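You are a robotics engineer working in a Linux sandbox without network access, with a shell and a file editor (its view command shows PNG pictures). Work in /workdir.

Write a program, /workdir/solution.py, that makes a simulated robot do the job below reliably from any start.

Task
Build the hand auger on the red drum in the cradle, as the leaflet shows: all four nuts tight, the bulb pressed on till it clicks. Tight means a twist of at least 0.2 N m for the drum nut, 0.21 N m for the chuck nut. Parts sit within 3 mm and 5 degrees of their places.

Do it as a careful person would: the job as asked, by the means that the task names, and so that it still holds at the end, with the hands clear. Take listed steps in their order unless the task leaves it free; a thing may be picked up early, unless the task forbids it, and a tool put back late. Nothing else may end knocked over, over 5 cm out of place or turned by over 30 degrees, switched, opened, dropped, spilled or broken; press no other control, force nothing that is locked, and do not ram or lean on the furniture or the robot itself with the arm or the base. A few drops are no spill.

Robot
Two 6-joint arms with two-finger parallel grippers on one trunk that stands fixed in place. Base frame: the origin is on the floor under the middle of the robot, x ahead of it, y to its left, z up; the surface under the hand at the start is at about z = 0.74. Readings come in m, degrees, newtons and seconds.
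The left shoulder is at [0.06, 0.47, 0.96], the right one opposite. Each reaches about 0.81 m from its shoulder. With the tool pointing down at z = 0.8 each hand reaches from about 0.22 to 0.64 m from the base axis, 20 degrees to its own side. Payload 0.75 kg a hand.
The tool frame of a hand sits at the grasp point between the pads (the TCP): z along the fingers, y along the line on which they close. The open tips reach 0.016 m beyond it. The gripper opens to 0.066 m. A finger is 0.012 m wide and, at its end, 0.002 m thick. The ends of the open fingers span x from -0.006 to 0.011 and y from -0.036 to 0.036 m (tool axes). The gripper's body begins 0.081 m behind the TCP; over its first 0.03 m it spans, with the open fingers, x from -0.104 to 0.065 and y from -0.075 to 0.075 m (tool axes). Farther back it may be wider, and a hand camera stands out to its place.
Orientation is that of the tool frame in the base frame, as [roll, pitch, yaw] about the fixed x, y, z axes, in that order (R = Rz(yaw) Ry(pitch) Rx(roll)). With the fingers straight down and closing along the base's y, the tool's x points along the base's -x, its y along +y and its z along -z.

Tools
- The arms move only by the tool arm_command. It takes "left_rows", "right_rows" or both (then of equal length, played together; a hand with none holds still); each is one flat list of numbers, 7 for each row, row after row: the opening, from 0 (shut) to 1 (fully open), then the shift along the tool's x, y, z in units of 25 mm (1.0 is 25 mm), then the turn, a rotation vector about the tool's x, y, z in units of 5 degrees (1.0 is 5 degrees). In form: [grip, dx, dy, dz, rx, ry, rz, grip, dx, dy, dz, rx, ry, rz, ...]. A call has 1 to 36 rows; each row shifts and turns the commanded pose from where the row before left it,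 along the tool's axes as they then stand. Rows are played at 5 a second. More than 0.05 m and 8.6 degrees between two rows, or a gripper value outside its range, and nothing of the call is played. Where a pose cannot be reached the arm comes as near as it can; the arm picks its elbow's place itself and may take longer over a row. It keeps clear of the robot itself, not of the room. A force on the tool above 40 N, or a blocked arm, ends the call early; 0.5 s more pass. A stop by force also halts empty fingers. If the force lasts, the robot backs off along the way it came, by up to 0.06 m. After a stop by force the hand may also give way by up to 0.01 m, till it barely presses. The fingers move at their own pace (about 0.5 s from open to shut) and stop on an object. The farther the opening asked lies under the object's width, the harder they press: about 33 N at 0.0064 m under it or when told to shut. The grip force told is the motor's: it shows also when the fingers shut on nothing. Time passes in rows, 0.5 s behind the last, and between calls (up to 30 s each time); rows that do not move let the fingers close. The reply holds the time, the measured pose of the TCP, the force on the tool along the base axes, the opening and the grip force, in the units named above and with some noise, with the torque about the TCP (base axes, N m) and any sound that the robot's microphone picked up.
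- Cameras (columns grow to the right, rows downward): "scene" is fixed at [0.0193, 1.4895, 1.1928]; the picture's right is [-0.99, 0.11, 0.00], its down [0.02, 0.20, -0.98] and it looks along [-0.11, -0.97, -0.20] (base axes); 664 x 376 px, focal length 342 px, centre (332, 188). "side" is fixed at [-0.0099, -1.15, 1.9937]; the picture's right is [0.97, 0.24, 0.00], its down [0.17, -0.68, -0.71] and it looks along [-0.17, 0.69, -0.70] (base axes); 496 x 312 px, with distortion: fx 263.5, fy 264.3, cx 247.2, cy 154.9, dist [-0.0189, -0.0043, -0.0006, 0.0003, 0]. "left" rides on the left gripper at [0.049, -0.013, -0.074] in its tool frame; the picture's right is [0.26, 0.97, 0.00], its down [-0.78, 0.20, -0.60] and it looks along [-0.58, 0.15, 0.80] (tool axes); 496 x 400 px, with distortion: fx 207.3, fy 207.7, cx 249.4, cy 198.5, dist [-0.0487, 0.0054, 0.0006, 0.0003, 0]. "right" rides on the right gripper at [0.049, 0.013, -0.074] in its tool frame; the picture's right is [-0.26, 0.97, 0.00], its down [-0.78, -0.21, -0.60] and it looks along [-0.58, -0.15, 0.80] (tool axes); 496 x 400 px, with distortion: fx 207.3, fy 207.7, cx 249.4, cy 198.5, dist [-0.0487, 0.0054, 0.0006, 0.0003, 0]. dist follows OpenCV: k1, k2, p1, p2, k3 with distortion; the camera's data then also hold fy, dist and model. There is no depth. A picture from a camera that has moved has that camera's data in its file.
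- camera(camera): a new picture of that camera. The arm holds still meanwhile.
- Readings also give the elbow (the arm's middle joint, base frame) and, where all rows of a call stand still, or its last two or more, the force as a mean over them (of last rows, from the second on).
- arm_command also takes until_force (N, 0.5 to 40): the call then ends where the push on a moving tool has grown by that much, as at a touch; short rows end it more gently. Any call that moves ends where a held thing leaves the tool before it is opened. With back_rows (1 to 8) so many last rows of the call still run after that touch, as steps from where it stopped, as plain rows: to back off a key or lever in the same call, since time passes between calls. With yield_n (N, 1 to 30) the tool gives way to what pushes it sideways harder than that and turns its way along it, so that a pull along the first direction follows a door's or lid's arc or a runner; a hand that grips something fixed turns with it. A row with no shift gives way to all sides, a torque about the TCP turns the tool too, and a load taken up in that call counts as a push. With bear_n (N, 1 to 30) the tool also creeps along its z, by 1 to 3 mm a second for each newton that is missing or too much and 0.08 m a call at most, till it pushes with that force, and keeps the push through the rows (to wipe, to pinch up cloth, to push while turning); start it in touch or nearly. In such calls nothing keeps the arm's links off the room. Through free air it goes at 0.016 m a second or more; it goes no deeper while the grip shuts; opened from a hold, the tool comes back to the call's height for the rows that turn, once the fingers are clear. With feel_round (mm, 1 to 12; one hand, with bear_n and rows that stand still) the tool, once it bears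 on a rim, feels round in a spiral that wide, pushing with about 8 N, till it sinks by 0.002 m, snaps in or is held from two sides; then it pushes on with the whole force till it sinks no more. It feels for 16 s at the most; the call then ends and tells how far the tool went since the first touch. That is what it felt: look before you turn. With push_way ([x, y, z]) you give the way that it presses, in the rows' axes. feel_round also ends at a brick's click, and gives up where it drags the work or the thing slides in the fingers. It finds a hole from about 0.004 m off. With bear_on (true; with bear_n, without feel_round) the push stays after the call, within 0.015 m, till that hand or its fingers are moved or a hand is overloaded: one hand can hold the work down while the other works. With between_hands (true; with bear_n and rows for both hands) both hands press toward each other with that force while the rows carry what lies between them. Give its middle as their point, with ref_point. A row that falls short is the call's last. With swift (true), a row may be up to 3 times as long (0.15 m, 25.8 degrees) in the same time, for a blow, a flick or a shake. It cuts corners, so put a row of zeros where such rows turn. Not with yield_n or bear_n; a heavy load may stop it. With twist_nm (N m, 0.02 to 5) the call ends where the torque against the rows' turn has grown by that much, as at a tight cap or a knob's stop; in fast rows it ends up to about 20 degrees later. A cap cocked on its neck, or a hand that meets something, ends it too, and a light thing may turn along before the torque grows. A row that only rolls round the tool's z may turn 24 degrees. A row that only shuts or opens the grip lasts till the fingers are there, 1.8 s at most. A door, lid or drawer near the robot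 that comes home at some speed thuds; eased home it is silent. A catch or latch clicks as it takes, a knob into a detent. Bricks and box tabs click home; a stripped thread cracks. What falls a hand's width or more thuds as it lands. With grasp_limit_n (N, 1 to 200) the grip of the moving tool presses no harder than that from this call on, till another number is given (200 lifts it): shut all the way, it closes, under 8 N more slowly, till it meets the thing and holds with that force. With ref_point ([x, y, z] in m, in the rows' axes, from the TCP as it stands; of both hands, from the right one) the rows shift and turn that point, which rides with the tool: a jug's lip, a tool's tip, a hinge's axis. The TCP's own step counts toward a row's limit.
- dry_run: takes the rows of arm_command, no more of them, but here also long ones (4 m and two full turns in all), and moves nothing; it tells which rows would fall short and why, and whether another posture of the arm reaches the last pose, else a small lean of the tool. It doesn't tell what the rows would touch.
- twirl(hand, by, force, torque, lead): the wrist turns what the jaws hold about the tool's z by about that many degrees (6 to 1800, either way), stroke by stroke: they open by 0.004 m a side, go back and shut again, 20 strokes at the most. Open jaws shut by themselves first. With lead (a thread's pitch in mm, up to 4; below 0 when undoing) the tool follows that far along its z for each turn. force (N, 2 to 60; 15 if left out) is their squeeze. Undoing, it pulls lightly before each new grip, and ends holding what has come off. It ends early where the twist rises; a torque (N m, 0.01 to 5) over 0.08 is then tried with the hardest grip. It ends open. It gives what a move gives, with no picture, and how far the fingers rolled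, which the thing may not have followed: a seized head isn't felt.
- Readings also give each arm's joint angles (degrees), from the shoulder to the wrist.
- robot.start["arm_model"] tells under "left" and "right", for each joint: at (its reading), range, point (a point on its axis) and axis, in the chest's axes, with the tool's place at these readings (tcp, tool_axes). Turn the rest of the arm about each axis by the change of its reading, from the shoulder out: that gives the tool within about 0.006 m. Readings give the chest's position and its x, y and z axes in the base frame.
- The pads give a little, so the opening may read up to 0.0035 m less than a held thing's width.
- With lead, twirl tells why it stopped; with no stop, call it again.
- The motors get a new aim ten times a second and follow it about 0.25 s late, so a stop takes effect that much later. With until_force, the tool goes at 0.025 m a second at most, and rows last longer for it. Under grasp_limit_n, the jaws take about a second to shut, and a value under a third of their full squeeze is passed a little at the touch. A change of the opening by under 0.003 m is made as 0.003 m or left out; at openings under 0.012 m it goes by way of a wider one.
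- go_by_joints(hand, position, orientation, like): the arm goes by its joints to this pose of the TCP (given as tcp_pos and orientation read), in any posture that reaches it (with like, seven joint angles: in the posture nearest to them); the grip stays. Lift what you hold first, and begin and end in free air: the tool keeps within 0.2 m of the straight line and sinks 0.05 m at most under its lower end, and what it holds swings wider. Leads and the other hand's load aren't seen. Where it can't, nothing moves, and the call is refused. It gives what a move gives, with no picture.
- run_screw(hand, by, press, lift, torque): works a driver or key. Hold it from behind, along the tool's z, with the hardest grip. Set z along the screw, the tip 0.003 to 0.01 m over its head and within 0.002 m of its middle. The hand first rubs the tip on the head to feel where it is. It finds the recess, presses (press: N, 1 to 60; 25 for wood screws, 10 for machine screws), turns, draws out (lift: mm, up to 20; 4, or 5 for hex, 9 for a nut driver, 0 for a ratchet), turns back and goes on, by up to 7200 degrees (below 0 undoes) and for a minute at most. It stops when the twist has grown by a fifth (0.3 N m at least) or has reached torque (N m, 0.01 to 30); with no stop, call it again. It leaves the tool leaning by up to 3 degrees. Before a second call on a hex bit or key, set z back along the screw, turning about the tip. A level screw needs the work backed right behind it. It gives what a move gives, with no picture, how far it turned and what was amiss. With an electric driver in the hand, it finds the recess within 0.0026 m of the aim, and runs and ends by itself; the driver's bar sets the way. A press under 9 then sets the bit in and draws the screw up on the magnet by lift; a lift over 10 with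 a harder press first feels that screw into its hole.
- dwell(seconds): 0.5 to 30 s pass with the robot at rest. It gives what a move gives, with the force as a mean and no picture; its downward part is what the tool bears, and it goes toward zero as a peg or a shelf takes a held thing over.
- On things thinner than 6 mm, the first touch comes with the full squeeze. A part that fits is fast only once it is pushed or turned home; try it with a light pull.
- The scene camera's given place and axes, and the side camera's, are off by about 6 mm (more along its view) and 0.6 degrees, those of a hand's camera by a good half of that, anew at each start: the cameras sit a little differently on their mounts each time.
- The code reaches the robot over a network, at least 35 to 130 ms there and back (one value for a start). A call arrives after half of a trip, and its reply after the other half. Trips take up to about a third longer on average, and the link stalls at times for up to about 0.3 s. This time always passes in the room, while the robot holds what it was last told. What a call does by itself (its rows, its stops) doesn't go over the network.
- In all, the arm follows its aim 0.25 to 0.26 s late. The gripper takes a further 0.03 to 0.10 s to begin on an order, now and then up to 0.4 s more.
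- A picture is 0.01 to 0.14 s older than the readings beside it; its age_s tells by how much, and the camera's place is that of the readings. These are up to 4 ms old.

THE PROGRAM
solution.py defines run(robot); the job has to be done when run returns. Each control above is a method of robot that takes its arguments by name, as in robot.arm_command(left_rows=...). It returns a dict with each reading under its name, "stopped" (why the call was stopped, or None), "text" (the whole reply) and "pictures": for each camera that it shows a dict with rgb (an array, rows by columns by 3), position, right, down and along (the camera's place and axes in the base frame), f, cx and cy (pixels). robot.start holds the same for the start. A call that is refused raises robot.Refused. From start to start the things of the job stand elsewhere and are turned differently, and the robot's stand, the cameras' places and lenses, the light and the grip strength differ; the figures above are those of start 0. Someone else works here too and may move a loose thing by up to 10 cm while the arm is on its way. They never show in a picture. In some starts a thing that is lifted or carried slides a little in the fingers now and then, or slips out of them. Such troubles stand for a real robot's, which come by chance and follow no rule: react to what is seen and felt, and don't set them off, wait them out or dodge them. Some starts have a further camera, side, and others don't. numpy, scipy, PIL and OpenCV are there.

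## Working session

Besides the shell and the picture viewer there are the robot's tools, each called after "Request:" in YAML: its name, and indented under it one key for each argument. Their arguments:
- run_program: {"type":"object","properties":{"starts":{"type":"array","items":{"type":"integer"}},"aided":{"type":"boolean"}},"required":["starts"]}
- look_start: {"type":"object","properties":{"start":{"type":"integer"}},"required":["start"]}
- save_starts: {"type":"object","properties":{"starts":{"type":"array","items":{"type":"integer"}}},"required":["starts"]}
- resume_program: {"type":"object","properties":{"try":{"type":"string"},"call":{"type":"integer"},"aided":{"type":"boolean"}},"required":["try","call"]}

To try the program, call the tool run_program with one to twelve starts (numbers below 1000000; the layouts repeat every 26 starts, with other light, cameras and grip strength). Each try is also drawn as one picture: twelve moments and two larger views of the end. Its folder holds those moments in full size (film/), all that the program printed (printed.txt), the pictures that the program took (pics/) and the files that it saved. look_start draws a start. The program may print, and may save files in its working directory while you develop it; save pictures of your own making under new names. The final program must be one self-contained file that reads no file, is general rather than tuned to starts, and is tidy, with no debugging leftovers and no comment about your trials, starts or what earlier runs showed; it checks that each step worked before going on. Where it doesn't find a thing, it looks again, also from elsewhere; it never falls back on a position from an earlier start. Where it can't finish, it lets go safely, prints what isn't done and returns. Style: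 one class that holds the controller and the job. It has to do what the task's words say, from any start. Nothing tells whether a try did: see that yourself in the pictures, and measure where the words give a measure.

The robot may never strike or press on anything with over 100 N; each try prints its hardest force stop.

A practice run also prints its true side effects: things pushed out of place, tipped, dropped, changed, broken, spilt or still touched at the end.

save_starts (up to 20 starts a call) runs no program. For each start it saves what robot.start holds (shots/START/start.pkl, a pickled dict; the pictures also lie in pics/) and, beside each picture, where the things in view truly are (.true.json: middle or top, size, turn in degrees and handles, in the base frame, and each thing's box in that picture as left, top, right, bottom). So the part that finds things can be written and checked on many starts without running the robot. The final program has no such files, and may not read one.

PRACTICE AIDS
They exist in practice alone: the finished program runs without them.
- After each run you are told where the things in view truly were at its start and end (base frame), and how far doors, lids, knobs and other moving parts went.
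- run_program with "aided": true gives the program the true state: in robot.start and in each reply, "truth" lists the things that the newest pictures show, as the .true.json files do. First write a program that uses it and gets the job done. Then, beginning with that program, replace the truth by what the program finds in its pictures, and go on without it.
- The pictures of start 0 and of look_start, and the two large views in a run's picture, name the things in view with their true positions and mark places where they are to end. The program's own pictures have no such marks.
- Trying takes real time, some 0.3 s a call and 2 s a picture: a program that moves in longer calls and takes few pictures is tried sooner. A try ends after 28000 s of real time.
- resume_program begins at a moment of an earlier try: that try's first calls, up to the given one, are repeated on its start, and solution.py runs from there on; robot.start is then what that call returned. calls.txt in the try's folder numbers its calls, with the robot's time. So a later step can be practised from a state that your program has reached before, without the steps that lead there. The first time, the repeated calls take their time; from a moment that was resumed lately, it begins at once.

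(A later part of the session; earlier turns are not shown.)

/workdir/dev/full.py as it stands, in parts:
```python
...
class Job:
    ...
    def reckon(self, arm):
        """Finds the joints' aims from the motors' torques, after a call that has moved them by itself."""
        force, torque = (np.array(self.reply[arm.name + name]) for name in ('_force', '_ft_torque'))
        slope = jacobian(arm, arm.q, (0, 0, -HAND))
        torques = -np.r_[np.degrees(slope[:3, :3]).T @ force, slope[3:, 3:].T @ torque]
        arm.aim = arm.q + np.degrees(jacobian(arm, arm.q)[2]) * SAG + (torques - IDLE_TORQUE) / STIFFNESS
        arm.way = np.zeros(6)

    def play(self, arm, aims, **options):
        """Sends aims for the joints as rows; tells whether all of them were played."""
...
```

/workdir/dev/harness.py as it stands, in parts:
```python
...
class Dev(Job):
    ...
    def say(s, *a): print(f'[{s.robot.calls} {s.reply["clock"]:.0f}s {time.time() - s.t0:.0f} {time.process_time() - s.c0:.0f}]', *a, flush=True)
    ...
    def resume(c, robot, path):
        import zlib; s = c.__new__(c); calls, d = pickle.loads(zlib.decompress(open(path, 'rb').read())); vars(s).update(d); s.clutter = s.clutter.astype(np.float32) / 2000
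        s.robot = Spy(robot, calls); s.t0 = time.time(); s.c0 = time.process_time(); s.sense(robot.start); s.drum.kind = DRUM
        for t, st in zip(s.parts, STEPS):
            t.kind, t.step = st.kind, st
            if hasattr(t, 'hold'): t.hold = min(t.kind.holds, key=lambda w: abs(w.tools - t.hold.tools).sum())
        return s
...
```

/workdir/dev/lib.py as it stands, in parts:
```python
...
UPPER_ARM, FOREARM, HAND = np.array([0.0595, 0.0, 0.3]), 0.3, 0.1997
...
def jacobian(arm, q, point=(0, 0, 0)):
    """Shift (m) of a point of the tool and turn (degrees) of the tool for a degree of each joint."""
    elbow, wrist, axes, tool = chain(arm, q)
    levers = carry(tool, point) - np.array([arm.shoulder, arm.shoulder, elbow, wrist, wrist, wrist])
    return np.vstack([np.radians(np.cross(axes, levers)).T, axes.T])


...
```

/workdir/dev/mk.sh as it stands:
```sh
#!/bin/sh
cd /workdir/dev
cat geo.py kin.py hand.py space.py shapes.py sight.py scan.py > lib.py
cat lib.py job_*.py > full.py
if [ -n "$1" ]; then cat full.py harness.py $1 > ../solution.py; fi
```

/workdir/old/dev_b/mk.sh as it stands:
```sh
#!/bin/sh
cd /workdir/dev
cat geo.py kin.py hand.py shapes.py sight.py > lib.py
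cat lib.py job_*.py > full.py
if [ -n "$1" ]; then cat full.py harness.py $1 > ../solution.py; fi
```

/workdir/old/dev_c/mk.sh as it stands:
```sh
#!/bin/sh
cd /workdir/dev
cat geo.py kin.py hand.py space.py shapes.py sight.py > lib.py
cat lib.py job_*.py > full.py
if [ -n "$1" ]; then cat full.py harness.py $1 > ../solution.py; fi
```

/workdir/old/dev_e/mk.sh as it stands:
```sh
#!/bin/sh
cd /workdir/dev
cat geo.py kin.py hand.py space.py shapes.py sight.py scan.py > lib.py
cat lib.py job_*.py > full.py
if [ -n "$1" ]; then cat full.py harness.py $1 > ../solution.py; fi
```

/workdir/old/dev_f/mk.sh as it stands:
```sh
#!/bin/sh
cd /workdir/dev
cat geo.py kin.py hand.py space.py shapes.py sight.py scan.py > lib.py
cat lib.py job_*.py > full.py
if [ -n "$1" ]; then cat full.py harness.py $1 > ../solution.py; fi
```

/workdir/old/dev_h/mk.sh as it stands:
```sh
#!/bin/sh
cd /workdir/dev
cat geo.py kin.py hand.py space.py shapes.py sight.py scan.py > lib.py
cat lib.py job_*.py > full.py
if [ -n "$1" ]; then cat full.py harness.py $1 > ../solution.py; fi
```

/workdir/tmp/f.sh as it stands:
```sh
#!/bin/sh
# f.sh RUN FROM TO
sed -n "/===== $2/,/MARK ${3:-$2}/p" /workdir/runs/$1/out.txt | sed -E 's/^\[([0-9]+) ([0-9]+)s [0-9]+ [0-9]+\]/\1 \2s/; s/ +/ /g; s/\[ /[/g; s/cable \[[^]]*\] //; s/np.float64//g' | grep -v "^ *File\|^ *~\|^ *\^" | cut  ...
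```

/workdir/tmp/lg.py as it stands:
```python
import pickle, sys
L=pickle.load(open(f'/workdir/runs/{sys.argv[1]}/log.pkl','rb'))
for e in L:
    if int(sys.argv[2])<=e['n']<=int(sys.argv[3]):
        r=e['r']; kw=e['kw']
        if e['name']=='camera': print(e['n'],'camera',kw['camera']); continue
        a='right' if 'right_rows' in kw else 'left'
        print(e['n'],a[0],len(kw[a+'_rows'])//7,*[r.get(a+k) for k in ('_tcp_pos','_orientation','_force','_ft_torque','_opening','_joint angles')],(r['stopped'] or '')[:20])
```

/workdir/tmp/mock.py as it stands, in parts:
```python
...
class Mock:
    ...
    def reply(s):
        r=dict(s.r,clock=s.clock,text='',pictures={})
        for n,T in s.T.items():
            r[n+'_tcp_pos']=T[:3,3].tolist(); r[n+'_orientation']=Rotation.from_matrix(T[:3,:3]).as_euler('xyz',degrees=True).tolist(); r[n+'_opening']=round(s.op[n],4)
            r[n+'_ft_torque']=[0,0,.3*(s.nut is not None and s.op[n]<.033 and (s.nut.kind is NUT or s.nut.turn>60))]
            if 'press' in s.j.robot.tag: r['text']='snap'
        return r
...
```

```bash
cd /workdir; sh tmp/f.sh 050_start70 06 06 170; cat dev/hand.py; python tmp/nuts.py 050_start63 050_start69 050_start70 050_start71 050_start73 050_start74 050_start75 050_start76 050_start66 | cut -c1-150; grep -h "plan roll" runs/050_start*/out.txt | sed -E 's/.*plan roll//' | tr '\n' ';'
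```

```text
265 683s ===== 06start_nut nut
269 693s find nut moved [-2. -1. 4.] 0.74 e[-3. -4. 2.]
269 693s plan nut [275. 56. 742.] left cost 0.4 hold 0 tilt 35 az 145 direct
271 701s confirm True [-0.1 0.6 0.2] [0.92] e[-3. -3. 2.]
273 703s confirm True [-0.3 0.2 -0.4] [0.92 0.9 ] e[-3. -3. 2.]
277 708s grasp 2.2 0.54 open 0.0234 32.9 lean [0.2 -0.4] e[-3. -4. 2.]
279 716s grasp 0.2 0.85 open 0.0234 32.7 lean [0.1 0.5] e[-1. -5. 1.]
279 716s bring az -100 q [-20. 24. 102. -41. 57. 107.] turned 115
281 717s grasp 0.2 0.79 open 0.0234 33.3 lean [-0.3 0. ] e[-1. -5. 1.]
282 717s inspect [-0.5 -0.8 -0.3] [-0.4 0.3 -1.6] part [0. -0. -0.] [0. -0. -0.] [0.56 0.64 0.78]
288 727s lower [-0.3 0.2 -0.8] -> [0.6 -0.4 -4.3] foot z 11.0 F [-2.3, 2.5, 11.3]
293 738s inspect [0.6 4.1 0.8] [0.1 -0. 1.8] [0.6 0.68 0.63] seat 11.2 ([0.435, 0.222, 0.82], 158.0, 0)
293 738s plan roll left [59.75 35. -1. ]
295 744s inspect [0.5 0.5 0.3] [-0.1 0. -1.2] [0.6 0. 0.62] seat 10.9 ([0.435, 0.222, 0.82], 158.0, 0)
 [299] stopped: stopped in row 9 (left hand): the force on the tool passed its limit at 40 N (the readings are from 
302 756s inspect [-1.6 2.1 2.2] [-0. 0.3 -0.6] [0.49 0. 0.59] seat 9.9 ([0.433, 0.221, 0.82], 130.0, 0)
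 [308] stopped: stopped in row 8 (left hand): the force on the tool passed its limit at 48 N (the readings are from 
311 780s inspect [1. 0.5 0.9] [0. -0. -1.6] [0.56 0. 0.79] seat 10.2 ([0.436, 0.222, 0.82], 128.0, 0)
337 944s MARK 06


# ---------------------------------------------------------------- the gripper

FINGERS = [[hull([(x, side * y, z) for x, y, z in [(-3.1, 0, 16), (6.65, 0, 16), (-3.1, 1.9, 16), (6.65, 1.9, 16),
                                                    (-27, 6.6, -50), (22, 6.6, -50), (-27, 31, -50), (20, 31, -50)]]),
            hull([(x, side * y, z) for x, z in [(12, -24), (27, -33), (32, -42), (30, -51), (24, -75), (-22, -75), (-27, -50)]
                  for y in (1.6 - z / 10, 34)])] for side in (1, -1)]
FINGER_EDGES = [[wire([(-3.75, side * 0.13, 14.2), (-19, side * 4.4, -28)], [(-0.7, 0, 16), (4.2, 0, 16)],
                      [(7.2, side * 3.2, 13.1), (11.7, side * 13.1, -9.2)])] for side in (1, -1)]


def box_points(x, y, z, spacing):
    """Points (m) on the faces of a box whose spans are given in mm."""
    lines = [np.linspace(low, high, int(np.ceil(abs(high - low) / spacing)) + 1) for low, high in (x, y, z)]
    points = np.stack(np.meshgrid(*lines), -1).reshape(-1, 3)
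    return points[((points == points.min(0)) | (points == points.max(0))).any(1)] * MM


def finger_points():
    depths = [-75, -50, -33, -20, 16]
    bounds = [(-22, -27, -21, -16.1, -3.1), (24, 32, 27, 13.9, 6.7), (9, 6.6, 4.9, 3.6, 0), (34, 34, 25, 17.9, 1.9)]
    slices = []
    for z in (16, 12, 8, 3, -2, -8, -14, -20, -27, -34, -42, -50, -62, -75):
        x0, x1, y0, y1 = (np.interp(z, depths, bound) for bound in bounds)
        slices.append(box_points((x0, x1), (y0, y1), (z, z), 6 if z > -25 else 11))
    return np.vstack(slices)


FINGER_POINTS = finger_points()
BODY_POINTS = {side: np.vstack([box_points(*spans, 12) for spans in [
    ((-15, 33), (-75, 75), (-105, -75)), ((-40, 25), (-25, 25), (-225, -105)),
    ((-110, -40), (-21, 21), (-140, -85)), ((42, 66), (-24 * side, 0), (-92, -69))]]) for side in (1, -1)}
FOREARM_RADIUS = 0.042
HAND_BALLS = np.array([(0, 0, 0, 35), (0, 0, -45, 60), (0, 0, -90, 80), (-80, 0, -110, 45), (0, 0, -150, 50), (0, 0, -210, 50)]) * MM
PAD, NIP, TIP = np.array([[1, 0, 7], [3, 0, 12.5], [6.65, 0, 16]]) * MM
FLANK = np.array([0.4, 11.6, -6]) * MM


def hand_points(side, opening):
    finger = FINGER_POINTS + [0, opening / 2, 0]
    return np.vstack([finger, finger * [1, -1, 1], BODY_POINTS[side]])


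def finger_places(mount, opening):
    """The poses of the two fingers in the hand camera's frame."""
    return [inverse(mount) @ pose([0, side * opening / 2, 0]) for side in (1, -1)]


def fit_mount(views, mount):
    """The hand camera's true pose on the tool, from pictures of the fingers at several openings, the widest first."""
    def moved(x):
        return nudged(mount, np.r_[x[:3] * MM, x[3:]])

    def layout(x):
        return [(view, shape, place, ()) for view in views
                for shape, place in zip(FINGER_EDGES, finger_places(moved(x), view.opening))]

    wide, narrow = (cv2.GaussianBlur(view.rgb, (0, 0), 1) + 1 for view in views[:2])
    gain = np.median((narrow / wide).reshape(-1, 3), axis=0)
    change = np.minimum(4 * np.linalg.norm(narrow / gain - wide, axis=2), 100).astype(np.float32)
    tip, seen = np.array([0.002, 0, 0.016]), []
    for view, shape, place, _ in layout(np.zeros(6))[2:4]:
        shift = best_shift(Bag(rgb=cv2.merge([change] * 3)), contour(view, shape, place), 16)[0]
        seen.append(project(view, carry(place, tip)) + shift)
    spread = np.array([3, 3, 3, 0.2, 0.2, 0.2])
    rough = least_squares(lambda x: np.r_[(np.array([project(view, carry(place, tip)) for view, _, place, _ in layout(x)[2:4]])
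                                           - seen).ravel(), x / spread], np.zeros(6)).x
    found = fit(layout, 2 * spread, (3, 2, 1.5, 1.2), rough)
    return moved(found.x), found.score


def hand_at(place, point, azimuth, tilt):
    """The tool's pose that has a point of the tool at a place."""
    rotation = attitude(azimuth, tilt)
    return pose(place - rotation @ point, rotation)


def nip_of(tilt):
    """The point of a leaning tool that is level with its tips and upright under the middle of what they pinch."""
    return TIP + (5.1 - 0.135 * tilt) * MM * turn('y', tilt) @ [-1, 0, 0]


def flank_span(lean):
    """How far a leaning finger's flank reaches to either side."""
    return sorted(np.sign(lean) * min(0.67 / np.cos(np.radians(lean)), 1) * np.array([-0.011, 0.015]))


def flank_at(place, facing, lean, side):
    """The tool's pose that has a finger's outer flank upright at a place, seen from an azimuth, and leant along it."""
    normal, along = unit(np.array([0, side, 0.441])), unit(np.array([0, -0.441 * side, 1]))
    inward, down = -polar(1, facing), turn('z', facing) @ turn('x', -lean) @ -UP
    rotation = np.c_[inward, down, np.cross(inward, down)] @ np.c_[normal, along, np.cross(normal, along)].T
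    return pose(place - rotation @ (FLANK * [1, side, 1]), rotation)
050 63 0 G34 deep  left 0 [35. 8.] z 814 D -2 -31 n 3 med 0.34 max 0.37 open 23.5 23.5 23.5
050 63 1 G34 deep  left 25 [-57. -84.] z 814 D -10 -30 n 4 med 0.36 max 0.39 open 23.8 23.2 23.5 23.5
050 63 2 G34 deep  left 0 [ -87. -114.] z 814 D -9 -32 n 3 med 0.30 max 0.37 open 23.5 23.5 23.5
050 69 0 G32 push  left 45 [-73. -91.] z 814 D 0 -24 n 5 med 0.14 max 0.32 open 22.3 23.2 22.9 23.5 22.6
050 69 1 G32 deep  left 25 [-50. -77.] z 814 D -10 -32 n 4 med 0.27 max 0.36 open 23.8 23.8 23.8 23.8
050 69 2 G32 deep  right 25 [68. 41.] z 814 D -12 -33 n 4 med 0.25 max 0.36 open 23.8 23.8 23.8 23.5
050 70 0 G34 deep  left 8 [33. 12.] z 814 D 11 -1 n 3 med 0.35 max 0.43 open 23.8 23.4 23.4
050 70 1 G34 deep  left 25 [-61. -88.] z 817 D -30 -3 n 39 med 0.02 max 0.21 open 23.4 23.8 23.4 23.8 23.4 23.4 23.8 23.4 23.8 23.4 23.4 23.8 23.4 23.
050 71 0 G34 push  left 45 [-73. -94.] z 814 D -10 -28 n 4 med 0.11 max 0.37 open 23.4 23.2 20.2 22.9
050 71 1 G34 deep  left 25 [-38. -65.] z 814 D -12 -35 n 4 med 0.30 max 0.40 open 23.6 23.6 23.8 23.6
050 71 2 G34 deep  right 25 [65. 38.] z 814 D -9 -32 n 4 med 0.26 max 0.41 open 23.6 23.6 23.6 23.8
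050 73 0 G27 push  left 45 [-74. -83.] z 814 D -4 -10 n 10 med 0.11 max 0.43 open 23.4 23.4 23.4 23.4 23.4 19.7 19.5 23.4 23.4 20.2
050 73 1 G27 deep  left 25 [-37. -64.] z 814 D -7 -27 n 5 med 0.18 max 0.29 open 23.5 23.5 23.5 23.4 23.5
050 73 2 G27 deep  right 25 [68. 41.] z 814 D -8 -29 n 4 med 0.25 max 0.37 open 23.7 23.9 23.8 23.7
050 74 0 G23 push  left 39 [-72. -96.] z 814 D -7 -24 n 7 med 0.12 max 0.32 open 19.4 5.4 23.5 22.4 23.8 22.7 22.7
050 74 1 G23 deep  left 25 [-54. -81.] z 814 D -8 -28 n 4 med 0.22 max 0.36 open 23.8 24.0 23.8 23.8
050 74 2 G23 deep  left 0 [ -87. -114.] z 814 D -14 -30 n 3 med 0.23 max 0.33 open 23.8 24.0 24.0
050 75 0 G26 push  left 39 [ -73. -100.] z 814 D -8 -36 n 4 med 0.25 max 0.42 open 23.5 23.7 23.5 23.5
050 75 1 G26 deep  left 25 [-58. -85.] z 814 D -13 -28 n 4 med 0.21 max 0.36 open 23.7 23.7 23.7 23.7
050 75 2 G26 deep  right 25 [71. 44.] z 814 D -12 -30 n 4 med 0.21 max 0.32 open 23.5 23.7 23.7 23.7
050 76 0 G34 push  left 45 [-74. -89.] z 814 D -16 -31 n 7 med 0.18 max 0.90 open 23.4 23.4 23.6 23.4 23.6 23.4 22.4
050 76 1 G34 deep  left 25 [-38. -65.] z 814 D -10 -34 n 4 med 0.28 max 0.35 open 23.4 23.4 23.4 23.4
050 76 2 G34 deep  right 25 [79. 52.] z 814 D -11 -35 n 4 med 0.29 max 0.42 open 23.6 23.8 23.6 23.6
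050 66 0 G34 push  left 39 [ -75. -102.] z 814 D -3 -31 n 4 med 0.21 max 0.42 open 23.2 20.5 23.4 23.6
050 66 1 G34 deep  left 25 [-50. -77.] z 814 D -7 -30 n 4 med 0.26 max 0.38 open 23.6 23.6 23.6 23.6
050 66 2 G34 deep  left 0 [ -87. -114.] z 814 D -11 -35 n 3 med 0.30 max 0.42 open 23.6 23.6 23.6
 left [55.54 35.   -1.  ]; left [65.54 44.   -1.  ]; left [-129.46  -48.      1.  ]; left [59.57 40.    1.  ]; left [64.57 44.   -1.  ]; left [-130.43  -48.      1.  ]; left [55.65 44.    1.  ]; left [60.65 30.   -1.  ]; left [-134.35  -48.      1.  ]; left [54.75 35.   -1.  ]; left [59.75 35.   -1.  ]; left [-135.25  -48.      1.  ]; left [59.75 35.   -1.  ]; left [59.75 35.   -1.  ]; left [59.75 35.   -1.  ]; left [59.75 35.   -1.  ]; left [59.75 35.   -1.  ]; left [59.75 35.   -1.  ]; left [59.75 35.   -1.  ]; left [59.75 35.   -1.  ]; left [59.75 35.   -1.  ]; left [50.62 48.    1.  ]; right [145.62  48.    -1.  ]; left [-144.38  -48.      1.  ]; left [54.95 44.    1.  ]; left [59.95 30.   -1.  ]; left [-140.05  -48.      1.  ]; left [54.95 44.    1.  ]; left [50.37 48.    1.  ]; left [60.37 35.   -1.  ]; left [-129.63  -48.      1.  ]; left [50.12 44.    1.  ]; right [155.12  48.    -1.  ]; left [-144.88  -48.      1.  ]; right [-50.56 -48.    -1.  ]; right [144.44  48.    -1.  ]; left [-145.56  -48.      1.  ];
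```

```bash
cd /workdir; python tmp/lg.py 050_start70 546 556; cat tmp/rf.py; cat tmp/bv.py | head -40
```

```text
546 l 3 [0.4312, 0.2229, 0.8621] [-179.8, 22.6, 90.0] [-0.9, 0.5, -7.3] [-0.06, -0.11, 0.08] 0.0327 [24.6, 21.0, 0.0, 103.9, 27.7, 48.9, -82.7] 
547 l 14 [0.457, 0.2303, 0.8356] [-158.1, 33.7, 146.3] [0.7, 0.6, 5.0] [-0.1, 0.17, -0.19] 0.0 [18.9, 23.0, 0.0, 115.0, 66.1, 32.5, -76.5] 
548 camera left
549 l 5 [0.4591, 0.2298, 0.8131] [-157.8, 34.3, 146.4] [-2.7, 1.4, 3.9] [-0.12, 0.11, -0.19] 0.0 [18.7, 26.7, 0.0, 115.1, 72.8, 31.5, -84.3] 
550 l 2 [0.4578, 0.2286, 0.812] [-157.7, 34.3, 146.6] [2.8, 0.3, 4.9] [-0.08, 0.1, -0.18] 0.0 [18.9, 26.8, 0.0, 115.3, 73.4, 31.3, -84.6] 
551 l 34 [0.4484, 0.2337, 0.8114] [-157.5, 33.6, 146.4] [10.8, -4.6, -7.6] [0.17, -0.11, 0.07] 0.0 [18.6, 25.7, 0.0, 117.2, 73.4, 31.6, -85.3] 
552 l 33 [0.4481, 0.2331, 0.8097] [-157.5, 33.7, 146.3] [10.2, -3.5, -6.5] [-0.08, 0.07, -0.14] 0.0 [18.6, 26.0, 0.0, 117.3, 74.1, 31.5, -86.0] 
553 l 33 [0.4475, 0.234, 0.8114] [-157.6, 33.9, 146.2] [10.1, -4.3, -7.0] [0.18, -0.12, 0.06] 0.0 [18.5, 25.6, 0.0, 117.6, 74.2, 31.6, -86.4] 
554 l 33 [0.4484, 0.2331, 0.8122] [-157.7, 33.9, 146.1] [9.5, -3.7, -6.9] [0.13, -0.03, 0.05] 0.0 [18.6, 25.6, 0.0, 117.3, 73.7, 31.5, -85.8] 
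555 l 33 [0.4465, 0.2328, 0.8112] [-157.5, 34.2, 146.5] [11.1, -2.8, -7.5] [-0.13, 0.12, -0.19] 0.0 [18.7, 25.6, 0.0, 117.9, 75.4, 31.3, -87.3] 
556 l 33 [0.4485, 0.2332, 0.811] [-157.6, 33.9, 146.0] [10.2, -4.5, -5.9] [0.22, -0.12, 0.06] 0.0 [18.5, 25.8, 0.0, 117.3, 74.0, 31.7, -86.3] 
import sys, pickle, re, numpy as np
sys.path.insert(0,'/workdir/dev')
from lib import *
np.set_printoptions(precision=1, suppress=True, linewidth=200)
for run in sys.argv[1:]:
    L=pickle.load(open(f'/workdir/runs/{run}/log.pkl','rb'))
    out=open(f'/workdir/runs/{run}/out.txt').read()
    for m in re.finditer(r'\[(\d+) \d+s[^\]]*\]   plan roll (\w+) \[([^\]]*)\]', out):
        n=int(m.group(1)); name=m.group(2); facing,lean,side=map(float,m.group(3).split())
        rows=[]; air=[]; last=0
        for e in L:
            if n<e['n']<n+28 and e['name']=='arm_command' and name+'_rows' in e['kw']:
                r=e['r']; F=np.array(r[name+'_force']); q=r[name+'_joint angles']
                p=np.array(r[name+'_tcp_pos']); R=Rotation.from_euler('xyz',r[name+'_orientation'],degrees=True).as_matrix()
                sh=np.array([.06,.47 if name=='left' else -.47,.96]); h=heading(p-HAND*R[:,2]-sh)
                lat=polar(1,h+90); c=lat@polar(1,facing); k=len(e['kw'][name+'_rows'])//7
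                if last==36 and 6<k<14: rows.append(F@lat*np.sign(c)); cc=abs(c); tt=lat@polar(1,facing-90)*np.sign(c)
                elif 32<k<35: air.append(F@lat*np.sign(c))
                last=k
        if rows: print(run[4:], name[0], round(facing), lean, 'cos %.2f t %.2f'%(cc,tt), 'air', np.array(air), 'pressed', np.array(rows))
exec(open('/workdir/tmp/rp.py').read())
V={v.n:v for v in load_views(sys.argv[1])}; sc=float(sys.argv[2])
ns=[n for n in V if int(sys.argv[3])<=n<=int(sys.argv[4])] if len(sys.argv)==5 else map(int,sys.argv[3:])
sheet([believed(V[n],sc) for n in ns],"/workdir/tmp/v.png",int(3/sc+.01))
```

```bash
cd /workdir; python tmp/bv.py 050_start70 1.0 282 293 295 302 311 548; python tmp/lg.py 050_start70 293 316
```

```text
293 camera left
294 l 28 [0.4566, 0.2298, 0.8373] [-157.7, 34.0, 146.7] [3.1, -0.5, 5.1] [-0.04, 0.11, -0.22] 0.0 [18.9, 22.8, 0.0, 115.2, 66.9, 32.7, -76.9] 
295 camera left
296 l 5 [0.4607, 0.2288, 0.8211] [-157.3, 35.0, 146.9] [-16.0, 9.0, 19.0] [-0.02, 0.24, -0.18] 0.0 [18.5, 25.8, 0.0, 115.0, 72.7, 32.0, -83.7] 
297 l 2 [0.4613, 0.2284, 0.8209] [-157.4, 35.2, 146.8] [-5.2, 7.0, 21.0] [-0.15, 0.28, -0.29] 0.0 [18.6, 25.8, 0.0, 115.0, 73.1, 31.9, -84.1] 
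298 l 2 [0.4616, 0.2277, 0.8209] [-157.6, 35.2, 147.0] [-6.2, 7.5, 25.1] [-0.13, 0.21, -0.23] 0.0 [18.8, 25.8, 0.0, 115.0, 73.3, 31.5, -84.1] 
299 l 34 [0.4519, 0.2233, 0.822] [-157.9, 36.0, 145.4] [6.6, -1.0, 0.1] [-0.05, 0.01, -0.09] 0.0 [19.6, 24.9, 0.0, 116.8, 75.6, 31.3, -87.4] stopped in row 9 (le
300 l 5 [0.4409, 0.2443, 0.8371] [-157.8, 33.8, 146.5] [10.2, -3.9, -7.8] [0.11, -0.15, 0.21] 0.0 [17.5, 20.3, 0.0, 119.6, 68.8, 32.8, -80.7] 
301 l 18 [0.4582, 0.2301, 0.8345] [-157.7, 33.8, 146.5] [2.8, -1.1, 4.8] [-0.08, 0.14, -0.18] 0.0 [18.7, 23.4, 0.0, 114.7, 66.5, 32.9, -76.9] 
302 camera left
303 l 4 [0.4577, 0.23, 0.8205] [-157.7, 34.5, 146.7] [1.4, 0.5, 10.2] [-0.09, 0.09, -0.2] 0.0003 [18.7, 25.3, 0.0, 115.6, 72.0, 31.7, -83.0] 
304 l 2 [0.4577, 0.23, 0.8203] [-157.6, 34.5, 146.9] [-0.3, 3.5, 13.0] [-0.24, 0.14, -0.13] 0.0003 [18.7, 25.3, 0.0, 115.7, 72.4, 31.5, -83.2] 
305 l 2 [0.4578, 0.2298, 0.8203] [-157.6, 34.6, 147.0] [-2.7, 3.9, 16.2] [0.16, -0.08, 0.12] 0.0003 [18.8, 25.4, 0.0, 115.7, 72.6, 31.5, -83.4] 
306 l 34 [0.4481, 0.23, 0.8212] [-157.2, 34.9, 146.7] [13.5, -7.4, 2.5] [-0.24, 0.12, -0.21] 0.0007 [18.9, 24.3, 0.0, 117.8, 74.7, 31.6, -86.0] 
307 l 33 [0.4475, 0.2313, 0.8209] [-157.3, 34.9, 146.5] [12.9, -7.5, 4.2] [-0.26, 0.09, -0.17] 0.0007 [18.8, 24.2, 0.0, 117.9, 74.5, 31.7, -86.1] 
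308 l 33 [0.4482, 0.2333, 0.8207] [-158.0, 35.1, 145.7] [6.8, 2.8, 3.3] [-0.04, 0.19, -0.2] 0.0007 [18.5, 24.2, 0.0, 118.0, 74.4, 31.6, -86.8] stopped in row 8 (le
309 l 4 [0.4429, 0.2479, 0.8451] [-158.0, 34.8, 146.9] [9.8, -4.1, -7.2] [0.06, -0.17, 0.21] 0.0 [16.9, 19.0, 0.0, 120.1, 69.1, 32.9, -81.1] 
310 l 3 [0.4577, 0.2318, 0.8401] [-157.9, 34.1, 146.6] [-9.8, 3.9, 3.9] [0.01, -0.05, 0.07] 0.0 [18.6, 22.4, 0.0, 115.1, 66.1, 32.9, -76.4] 
311 camera left
312 l 5 [0.459, 0.2309, 0.813] [-157.8, 34.1, 146.5] [-6.6, 1.8, 5.1] [-0.11, 0.11, -0.19] 0.0 [18.5, 26.6, 0.0, 115.0, 72.3, 31.6, -83.9] 
313 l 2 [0.4585, 0.2293, 0.8129] [-157.7, 34.1, 146.4] [-8.0, 3.4, 3.5] [0.14, -0.13, 0.16] 0.0 [18.7, 26.7, 0.0, 115.0, 72.3, 31.7, -83.8] 
314 l 2 [0.4586, 0.2292, 0.8128] [-157.7, 34.1, 146.4] [-6.8, 4.2, 5.9] [0.2, -0.07, 0.05] 0.0 [18.7, 26.7, 0.0, 114.9, 72.4, 31.7, -83.9] 
315 l 34 [0.4494, 0.2332, 0.8109] [-157.7, 33.9, 146.6] [9.7, -4.4, -7.0] [0.08, -0.08, 0.11] 0.0 [18.7, 25.8, 0.0, 117.3, 74.4, 31.2, -86.1] 
316 l 33 [0.4476, 0.2336, 0.8119] [-157.3, 33.8, 146.7] [10.1, -3.7, -6.5] [-0.11, 0.07, -0.17] 0.0 [18.6, 25.6, 0.0, 117.5, 74.2, 31.6, -85.9] 
```

View /workdir/tmp/v.png

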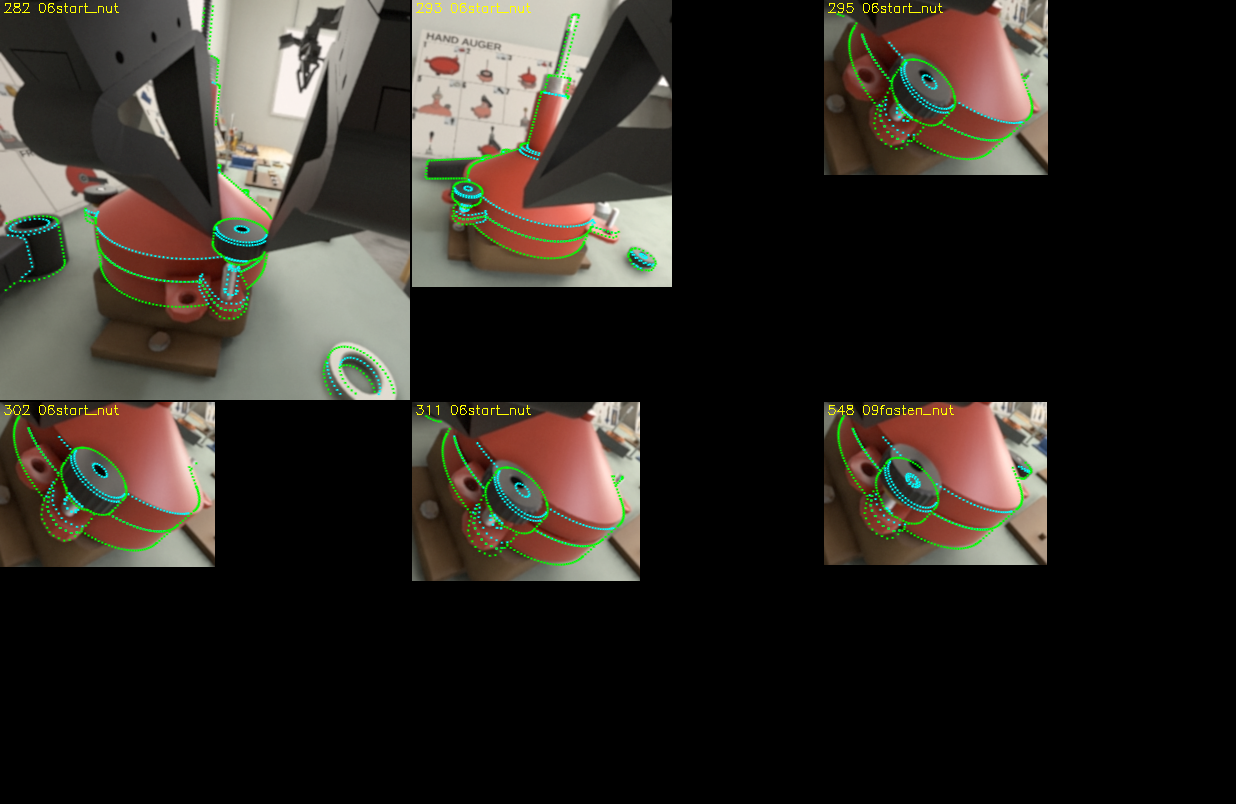

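```bash
cd /workdir; sh tmp/f.sh 050_start70 04 05 220; for s in 63 69 71 73 74 75 76 66; do sh tmp/f.sh 050_start$s 04 04 220 | grep "grasp\|inspect" | cut -c1-170 | sed -n '1p;2p;$p'; done
```

```text
119 269s ===== 04seat_cover cover
123 284s find cover moved [-2. 0. 1.] 0.9 e[-1. -4. 1.]
123 284s plan cover [375. 380. 741.] left cost 0.71 hold 0 tilt 45 az 122 direct
125 295s confirm True [0.7 0.9 2.3] [0.8] e[0. -4. 3.]
127 297s confirm True [0.2 -0. -0.2] [0.75 0.78] e[0. -4. 3.]
131 301s grasp 1.4 0.73 open 0.0244 32.6 lean [0.3 -0.3] e[1. -4. 3.] yaw 102 12.0
134 314s grasp 25.8 0.72 open 0.0241 32.6 lean [-2.2 -19.3] up20 e[-2. -5. 36.] tilt20 yaw -107 160.0
136 319s grasp 1.5 0.57 open 0.0241 33.6 lean [-1.8 -0.9] e[-2. -3. 7.] yaw -120 145.0
136 319s bring az -113 q [-18. 32. 57. -61. 95. 93.] turned -120
139 330s grasp 7.0 0.63 open 0.0241 32.6 lean [-1.8 -4.3] up5 e[-2. -5. 11.] tilt4 yaw -119 146.0
142 334s inspect [-0.4 -1.2 2.4] [-0. -0.1 -0.1] part [-0.1 -0. 0. ] [0. -0.1 0. ] wit [-1.2 -1.8 2.3] [0. 0. 0.61 0.77 0.87 0.73]
160 364s lower [-0.2 0.2 0.6] -> [-1.9 -1.4 -17. ] foot z 94.4 F [5.0, 12.4, 17.2]
161 366s lower [-0.2 0.2 0.6] -> [-2.5 1. -56. ] foot z 93.4 F [8.8, 10.7, 25.4]
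163 368s grasp 4.5 0.14 open 0.0238 32.5 lean [-3.1 2.5] up4 e[-2. -10. -13.] tilt5 yaw -119 142.0
166 372s inspect [0.8 0.9 -1.6] [-0.2 -0.1 0.2] part [-0.5 -0.1 0.1] [0.1 0.4 -0.2] wit [0.2 0.3 0.2] [0. 0.13 0.05 0.55 0.4 0.19]
172 381s lower [2.2 0.3 2.8] -> [1. 1.1 -9.4] foot z 18.4 F [-4.3, -1.0, 3.5]
174 382s grasp 0.7 0.05 open 0.0218 32.9 lean [0.4 0. ] e[-5. -12. -18.] yaw -120 142.0
176 382s inspect [-0.3 1.3 -1.2] [-0.2 -0.1 0.6] part [-0.2 0.3 0.3] [-0.1 0.2 0. ] wit [-0.4 0.6 0.5] [0. 0.07 0.04 0.86 0.32 0.22]
181 392s lower [0.2 0.1 -0.2] -> [-0.7 0.7 -13.2] foot z 22.5 F [-4.5, -2.4, 2.3]
183 393s grasp 0.3 0.05 open 0.0218 33.2 lean [0.3 0.1] e[-5. -12. -18.] yaw -120 142.0
185 393s inspect [-0.2 1.2 0.2] [-0.1 -0. 0.8] part [-0. -0. 0.1] [0. 0.3 0.1] wit [-0.9 0.4 1.4] [0. 0.11 0.04 0.84 0.31 0.2 ]
194 409s lower [-0.3 0.3 -1.6] -> [-0.1 0.9 -1.1] foot z 11.8 F [-9.4, 0.3, 3.6]
196 412s lower [-0.3 0.3 -1.6] -> [-1.6 2.2 -1.6] foot z -2.2 F [-6.5, -3.5, 4.8]
203 431s inspect [-0.9 1.7 1. ] [-0.3 0.6 1.3] [0.68 0.56 0.51] seat -0.3 ([0.467, 0.143, 0.866], 138.0, 0)
203 431s MARK 04
203 431s ===== 05start_nut nut
208 446s find nut moved [-2. -0. 3.] 0.86 e[-2. -3. 5.]
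208 446s plan nut [351. -197. 745.] left cost 2.92 hold 0 tilt 50 az -80 direct
211 459s confirm True [-2.4 -2.6 -0.2] [0.85] e[-5. -6. 4.]
213 461s confirm True [0. 0.3 0.2] [0.85 0.78] e[-5. -5. 5.]
218 467s grasp 1.0 0.68 open 0.0234 33.3 lean [0.2 -0.7] e[-5. -6. 4.]
221 478s grasp 1.1 0.77 open 0.0234 33.1 lean [0.4 1.3] e[-2. -5. 2.]
221 478s bring az -110 q [-18. 59. 45. -47. 84. 101.] turned -30
223 480s grasp 0.2 0.74 open 0.0234 33.4 lean [0. 0.3] e[-1. -6. 2.]
224 480s inspect [1.1 1.7 1.1] [-0. 0.1 0.1] part [-0. 0. 0.] [0. -0. -0.] [0.37 0. 0.74]
231 491s lower [0.1 -0.1 1.4] -> [-0.3 0.5 -3. ] foot z 11.3 F [-6.8, 4.0, 7.6]
236 501s inspect [0.4 2.7 1.8] [-0.4 -0.2 -0.5] [0.66 0.37 0.82] seat 9.0 ([0.558, 0.152, 0.82], 79.0, 0)
236 501s plan roll left [54.75 35. -1. ]
238 506s inspect [2.6 0.6 0.4] [0. -0.1 0.7] [0.72 0. 0.85] seat 10.8 ([0.558, 0.152, 0.82], 79.0, 0)
265 683s MARK 05
155 357s grasp 0.5 0.85 open 0.0241 33.0 lean [-0.5 0.3] e[4. 3. 2.] yaw 31 -59.0
158 367s grasp 0.4 0.84 open 0.0241 32.8 lean [0.2 0.2] e[5. 5. 2.] yaw -119 150.0
200 436s inspect [0.8 -0. -1.2] [-0.1 0.3 0.2] [0.83 0.84 0.77] seat 1.6 ([0.47, 0.189, 0.866], 150.0, 0)
182 411s grasp 0.8 0.83 open 0.0244 30.8 lean [-0.2 0. ] e[-0. 3. 3.] yaw 68 97.0
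185 423s grasp 31.1 0.48 open 0.0241 31.1 lean [8.5 -19.4] up22 e[4. -4. 53.] tilt36 yaw -136 -105.0
297 640s inspect [-0.4 0.5 -1.3] [0. 0.2 0. ] [0.82 0.88 0.81] seat 1.2 ([0.519, 0.111, 0.866], 30.0, 0)
147 343s grasp 0.7 0.86 open 0.0239 32.9 lean [-0.1 0.5] e[-1. 2. 3.] yaw -31 -2.0
150 353s grasp 0.3 0.79 open 0.0239 33.3 lean [0.1 0.2] e[0. 5. 2.] yaw 121 150.0
196 422s inspect [1.2 -0.2 -1.1] [0. 0.2 -0.1] [0.84 0.88 0.79] seat 1.4 ([0.47, -0.011, 0.866], 150.0, 0)
134 320s grasp 0.3 0.86 open 0.0244 26.4 lean [-0. -0.5] e[1. -2. 2.] yaw 114 -96.0
136 328s grasp 0.2 0.82 open 0.0244 26.0 lean [-0.4 0.2] e[-3. -4. 4.] yaw -120 30.0
191 410s inspect [0.9 -0.2 -1.1] [0. 0.3 -0.4] [0.87 0.8 0.85] seat 1.6 ([0.52, 0.06, 0.866], 30.0, 0)
133 307s grasp 1.0 0.83 open 0.024 21.9 lean [-0.6 -0.4] e[2. 0. 3.] yaw 65 -145.0
136 318s grasp 3.2 0.81 open 0.0243 21.8 lean [1.3 -2.5] e[1. 0. 6.] yaw -119 31.0
181 392s inspect [0.8 -0.5 -1.8] [-0. 0.2 -0.1] [0.83 0.93 0.81] seat 1.6 ([0.52, 0.16, 0.866], 30.0, 0)
133 322s grasp 0.5 0.88 open 0.0242 25.1 lean [0.3 -0. ] e[-3. -0. 3.] yaw -31 -1.0
135 331s grasp 8.5 0.86 open 0.0242 24.9 lean [-1.7 1.8] e[-4. 2. 6.] yaw 120 150.0
192 411s inspect [0.1 -0. -0.9] [-0. 0.3 -0.2] [0.88 0.81 0.81] seat 1.2 ([0.469, 0.039, 0.866], 150.0, 0)
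136 325s grasp 1.0 0.8 open 0.0241 33.2 lean [0.1 0. ] e[6. -6. 2.] yaw 83 114.0
139 334s grasp 0.5 0.79 open 0.0241 32.9 lean [0.2 -0.3] e[0. -7. 4.] yaw -121 -90.0
183 402s inspect [0.3 0.8 -1.5] [-0.2 0.4 0.2] [0.9 0.86 0.74] seat 1.0 ([0.489, 0.0, 0.866], -90.0, 0)
179 423s grasp 0.6 0.84 open 0.0241 32.4 lean [0.1 0.2] e[3. -5. 3.] yaw 33 -177.0
181 430s grasp 0.2 0.84 open 0.0241 33.1 lean [0.1 0. ] e[-1. -6. 3.] yaw 120 -90.0
225 506s inspect [0.9 0.1 -1.3] [0. 0.2 0.6] [0.85 0.81 0.76] seat 1.8 ([0.539, 0.2, 0.866], -90.0, 0)
```

```bash
cd /workdir; cat dev/shapes.py
```

```text
# ---------------------------------------------------------------- the parts (mm, from the middle of each one's foot)

RIM, STUD_CIRCLE, HOVER, MARGIN = 0.803, 82.0, 0.04, 0.012
NUT_SEAT, STUD_TOP, COLLAR, SHOULDER, NECK_TOP, CABLE_TOP = 0.0043, 0.0193, 0.0547, 0.1105, 0.1259, 0.177
LUGS, HANDLE, CABLE_SLACK = (0, 120, 240), -111, {'cover': 0.6 * MM, 'collet': 0.25 * MM}
TILTS, AZIMUTHS = np.arange(-45, 141, 5), np.arange(0, 360, 5)
ATTITUDES = np.array([[attitude(azimuth, tilt) for azimuth in AZIMUTHS] for tilt in TILTS])
USUAL = np.tile(((TILTS >= 10) & (TILTS <= 70))[:, None], (2, 1, 1))


def lug(azimuth, low, high):
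    outline = [(65.6, 11.7), (65.6, -11.7)] + [polar(9.7, angle)[:2] + [STUD_CIRCLE, 0] for angle in (-90, -45, 0, 45, 90)]
    return hull([turn('z', azimuth) @ [x, y, z] for x, y in outline for z in (low, high)])


def hold(height, width, pad=PAD, aside=0, out=0):
    """A way to grip a part: across a width, with a point of the pads at a height on its axis, aside from that or out along x.

    It lists the tool's poses in the part's frame, by tilt and azimuth.
    """
    points = np.array([polar(aside, azimuth + 90, height) + [out, 0, 0] for azimuth in AZIMUTHS]) * MM
    return Bag(tools=pose(points - ATTITUDES @ pad, ATTITUDES), width=width * MM, pad=pad, aside=aside)


def misses(points, posts):
    radial = np.hypot(points[:, :1] - posts[:, 0], points[:, 1:2] - posts[:, 1]) - posts[:, 2]
    return np.maximum(radial, np.maximum(points[:, 2:] - posts[:, 4], posts[:, 3] - points[:, 2:])).min() > 0.003


def kind(name, shape, posts, holds=(), tilt=35, period=0, weight=0.0, least=0.45):
    """A kind of part.

    Posts are upright cylinders (x, y, radius, foot, top) that hold it, for keeping clear. It is built in with the first of its
    holds, best with the hand at that tilt; the others get it out of tight places. It looks the same after a turn by its period.
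    A close look must rate it at least so well.
    """
    posts = np.array(posts, float) * MM
    for way in holds:
        body = np.vstack([hand_points(1, way.width + MARGIN), BODY_POINTS[-1][-60:]])
        way.load = weight
        way.clear = np.array([[bool(way.aside) or misses(carry(tool, body), posts) for tool in row[:None if period == 360 else 1]]
                              for row in way.tools])
    return Bag(name=name, shape=shape, posts=posts, holds=holds, width=holds and holds[0].width, tilt=tilt, period=period,
               weight=weight, least=least, bulk=posts[0, 2] + 0.02 * (period == 360))


def around(radius, low, high):
    return [(*polar(STUD_CIRCLE, azimuth)[:2], radius, low, high) for azimuth in LUGS]


DRUM = kind('drum',
            [lathe([(0, -18.5), (66.9, -18.5), (66.9, 0), (64.7, 0), (64.7, -16.5), (0, -16.5)])]
            + [lug(azimuth, -5.5, 0) for azimuth in LUGS]
            + [lathe([(0, 0), (2.65, 0), (2.65, 18.6), (1.95, 19.3), (0, 19.3)], polar(STUD_CIRCLE, azimuth)) for azimuth in LUGS],
            [(0, 0, 67, -19, 0), (0, 0, 57, -63, -19)] + around(11, -6, 0) + around(3, 0, 19.5)
            + [(x, y, 22, -63, -19) for x in (-37, 37) for y in (-37, 37)]
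            + [(x, y, 19, -63, -54) for x in (-26, 0, 26) for y in (-62, 62)], period=120)
COIL = kind('coil',
            [lathe([(38.6, 0), (59.4, 0), (61.2, 1.7), (61.2, 28.6), (59.4, 30.3), (38.6, 30.3)]),
             lathe([(0, 58), (2.6, 58), (2.6, 196), (0, 196)])],
            [(0, 0, 64, 0, 31), (0, 0, 40, 30, 42), (0, 0, 20, 30, 54), (0, 0, 3.2, 0, 196)],
            [hold(175, 5.2)], tilt=25, weight=5.2, least=0.38)
CABLE = COIL.shape[1:]
COVER = kind('cover',
             [lathe([(0, 0), (67, 0), (67, 15.3), (18.5, 50.3), (18.5, 54.7), (12.1, 54.7), (12.1, 110.5), (9.6, 110.5),
                     (9.6, 125.9), (4, 125.9), (4, 90), (0, 90)])]
             + [lug(azimuth, 0, 4.3) for azimuth in LUGS]
             + [lathe([(0, 4.3), (3.4, 4.3), (3.4, 4.31), (0, 4.31)], polar(STUD_CIRCLE, azimuth)) for azimuth in LUGS],
             [(0, 0, radius, 0, 15.3 + 0.72 * (68.5 - radius)) for radius in (67, 64, 61, 57, 53, 48, 43, 37, 31, 24)]
             + [(0, 0, 18.5, 0, 55), (0, 0, 12.1, 0, 111), (0, 0, 9.6, 0, 126)] + around(10, 0, 4.5),
             [hold(97, 24.2)], tilt=45, period=120, weight=1.0)
RING = kind('ring', [lathe([(12.7, 0), (21, 0), (21, 8.3), (12.7, 8.3)])], [(0, 0, 21, 0, 8.5)],
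            [hold(6.5, 42, NIP), hold(7, 8.3, NIP, 16.8), hold(7, 8.3, NIP, -16.8)], tilt=45)
GRIP = kind('grip',
            [lathe([(12.9, 0), (19.1, 0), (19.1, 45), (12.9, 45)]),
             hull([(x, side * y, z) for x, low, high in ((16.5, 11.6, 42.4), (114.5, 0, 25.7)) for side in (1, -1)
                   for y, z in ((11.3, low + 1.5), (11.3, high - 1.5), (9.8, low), (9.8, high))])],
            [(0, 0, 19.3, 0, 45.5)] + [(x, 0, 13, 13 - 0.13 * x, 46 - 0.16 * x) for x in range(26, 110, 10)],
            [hold(28, 38.2), hold(25, 22.6, out=55), hold(18, 22.6, out=95)], tilt=42, period=360, weight=0.8)
COLLET = kind('collet', [lathe([(3.2, 0), (7.9, 0), (7.9, 9.3), (6.4, 14), (3.2, 14)])], [(0, 0, 8, 0, 14)],
              [hold(7, 15.8, NIP)], tilt=40)
NUT = kind('nut', [lathe([(3.2, 0), (6.4, 0), (6.4, 5.7), (11.6, 5.7), (12.45, 6.5), (12.45, 14.1), (11.6, 15), (3.2, 15)])],
           [(0, 0, 12.5, 5.7, 15), (0, 0, 6.5, 0, 6)], [hold(13, 24.9, NIP)])
CHUCK = kind('chuck', [lathe([(3.8, 0), (15.1, 0), (16, 0.9), (16, 28.8), (8.9, 35.9), (3.8, 35.9)])],
             [(0, 0, 16, 0, 31), (0, 0, 12, 0, 36)], [hold(19, 32), hold(25, 32, NIP)], tilt=40, least=0.3)
BULB = kind('bulb', [lathe([(0, 0), (6.7, 0), (6.7, 12.7), (5.3, 12.7), (9, 22), (11.5, 30), (10.4, 38), (5.4, 45.1), (0, 45.1)])],
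            [(0, 0, 12, 20, 47), (0, 0, 7, 0, 20)], [hold(30, 23), hold(32, 23, NIP)], tilt=40, least=0.33)


def upright(place):
    return place[2, 2] > 0.95


def post_points(posts):
    return np.array([[x, y, 0] + polar(radius, angle, z) for x, y, radius, foot, top in posts for angle in range(0, 360, 20)
                     for z in np.linspace(foot, top, 2 + int((top - foot) / 0.02))])


def posts_of(kind, place):
    """The posts that hold a part at a place."""
    if upright(place):
        middles = carry(place, kind.posts[:, :3] * [1, 1, 0])
        return np.c_[middles[:, :2], kind.posts[:, 2], kind.posts[:, 3:] + place[2, 3]]
    points = carry(place, post_points(kind.posts))
    middle = points[:, :2].mean(0)
    return np.array([[*middle, np.linalg.norm(points[:, :2] - middle, axis=1).max(), TABLE, points[:, 2].max()]])


def step(kind, seat, low, entry, level=0.0):
    """A part's seat in the drum's frame, and the level at which it meets the first tight place.

    It is let go between its seat and low above that, and comes in with its foot at entry.
    """
    return Bag(kind=kind, seat=seat, low=low, high=entry - seat[2, 3], level=level)


STEPS = [step(COIL, pose(-UP * 0.019), 0, 0.036), step(COVER, pose(), 0, 0.195),
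         *[step(NUT, pose(polar(STUD_CIRCLE * MM, azimuth, NUT_SEAT)), 0.007, 0.04) for azimuth in LUGS],
         step(RING, pose(UP * COLLAR), 0.035, 0.192, NECK_TOP),
         step(GRIP, pose(UP * (COLLAR + 0.0083), turn('z', HANDLE)), 0.02, 0.192, NECK_TOP),
         step(COLLET, pose(UP * NECK_TOP), 0, 0.192, CABLE_TOP), step(CHUCK, pose(UP * SHOULDER), 0.008, 0.192, CABLE_TOP - 0.03),
         step(BULB, pose(UP * (CABLE_TOP - 0.0085)), 0, 0.196)]
```

```bash
cd /workdir; cat > dev/e16.py <<'E'
def begin(robot):
    j = Dev.resume(robot, '/workdir/runs/050_start62/state_01.pkl'); return j
def torques(j, arm):
    force, torque = (np.array(j.reply[arm.name + n]) for n in ('_force', '_ft_torque'))
    slope = jacobian(arm, arm.q, (0, 0, -HAND))
    return -np.r_[np.degrees(slope[:3, :3]).T @ force, slope[3:, 3:].T @ torque]
def main(j):
    arm = j.arms[0]; arm.grip = 0.0; j.reckon(arm)
    def show(tag): j.say(tag, 'q', arm.q[:3].round(2), 'aim-q', (arm.aim - arm.q)[:3].round(2), 'tau', torques(j, arm)[:3].round(2), 'F', j.reply['left_force'], 'z', j.reply['left_tcp_pos'][2], (j.reply['stopped'] or '')[:70])
    show('start'); q0 = arm.q.copy(); a = arm.aim.copy()
    for k in range(16):
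        a[1] -= 0.6
        ok = j.play(arm, [a.copy()] * 2); show(f'up{k}')
        if not ok: a = arm.aim.copy(); break
    # elbow up a little, then the shoulder again
    a = arm.aim.copy()
    for k in range(4):
        a[2] -= 1.5; a[4] += 1.5
        ok = j.play(arm, [a.copy()] * 2); show(f'el{k}')
        if not ok: a = arm.aim.copy()
    for k in range(10):
        a[1] -= 0.8
        ok = j.play(arm, [a.copy()] * 2); show(f'up{k}')
        if not ok: a = arm.aim.copy()
E
sh dev/mk.sh e16.py
```

```text
(no output)
```

Request:
resume_program:
  try: "050_start62"
  call: 163

```text
start 62: the program ran to its end; ended at 364 s after 17 calls; force stops 1, the hardest at 40 N; side effects: ha coil is still touched; picture: runs/051_start62/film.png
truly, at the start (base frame, m): cable coil middle [0.579, 0.143, 0.838], turned 10.0 degrees; drum cover middle [0.363, 0.145, 0.804], turned 13.0 degrees; thrust ring middle [0.594, -0.119, 0.744], turned 150.0 degrees; pistol grip middle [0.565, -0.301, 0.763], turned -55.0 degrees; cable collet middle [0.299, -0.382, 0.748], turned -72.0 degrees; drum nut middle [0.279, -0.114, 0.747], turned 40.0 degrees; drum nut middle [0.465, -0.34, 0.747], turned 137.0 degrees; drum nut middle [0.317, -0.042, 0.747], turned -75.0 degrees; chuck nut middle [0.471, -0.281, 0.758], turned -134.0 degrees; auger bulb middle [0.356, -0.451, 0.763], turned -36.0 degrees; auger parts board middle [0.348, -0.3, 0.749], turned -76.0 degrees; auger drum middle [0.488, -0.1, 0.787], turned -90.0 degrees; thick washer middle [0.357, -0.519, 0.758], turned -90.0 degrees; short sleeve middle [0.417, -0.519, 0.762], turned -90.0 degrees; thick washer middle [0.357, -0.573, 0.758], turned -90.0 degrees; short sleeve middle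 [0.417, -0.573, 0.762], turned -90.0 degrees
truly, at the end (base frame, m): cable coil middle [0.58, 0.146, 0.888], turned 13.0 degrees; drum cover middle [0.33, 0.066, 0.804], turned 19.0 degrees; thrust ring middle [0.594, -0.119, 0.744], turned 150.0 degrees; pistol grip middle [0.565, -0.301, 0.763], turned -55.0 degrees; cable collet middle [0.299, -0.382, 0.748], turned -72.0 degrees; drum nut middle [0.279, -0.114, 0.747], turned 40.0 degrees; drum nut middle [0.465, -0.34, 0.747], turned 137.0 degrees; drum nut middle [0.317, -0.042, 0.747], turned -75.0 degrees; chuck nut middle [0.471, -0.281, 0.758], turned -134.0 degrees; auger bulb middle [0.356, -0.451, 0.763], turned -36.0 degrees; thick washer middle [0.357, -0.519, 0.758], turned -90.0 degrees; thick washer middle [0.357, -0.573, 0.758], turned -90.0 degrees; short sleeve middle [0.417, -0.519, 0.762], turned -90.0 degrees; auger drum middle [0.488, -0.1, 0.787], turned -90.0 degrees; short sleeve middle [0.417, -0.573, 0.762], turned -90.0 degrees; thumb nut middle [0.357, -0.627, 0.756], turned -90.0 degrees
truly, parts that move: light switch rocker turns from -7 (shut) to 7 (open) degrees: 7 at the start, 7 to 7 on the way, 7 at the end
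steps done 2
```

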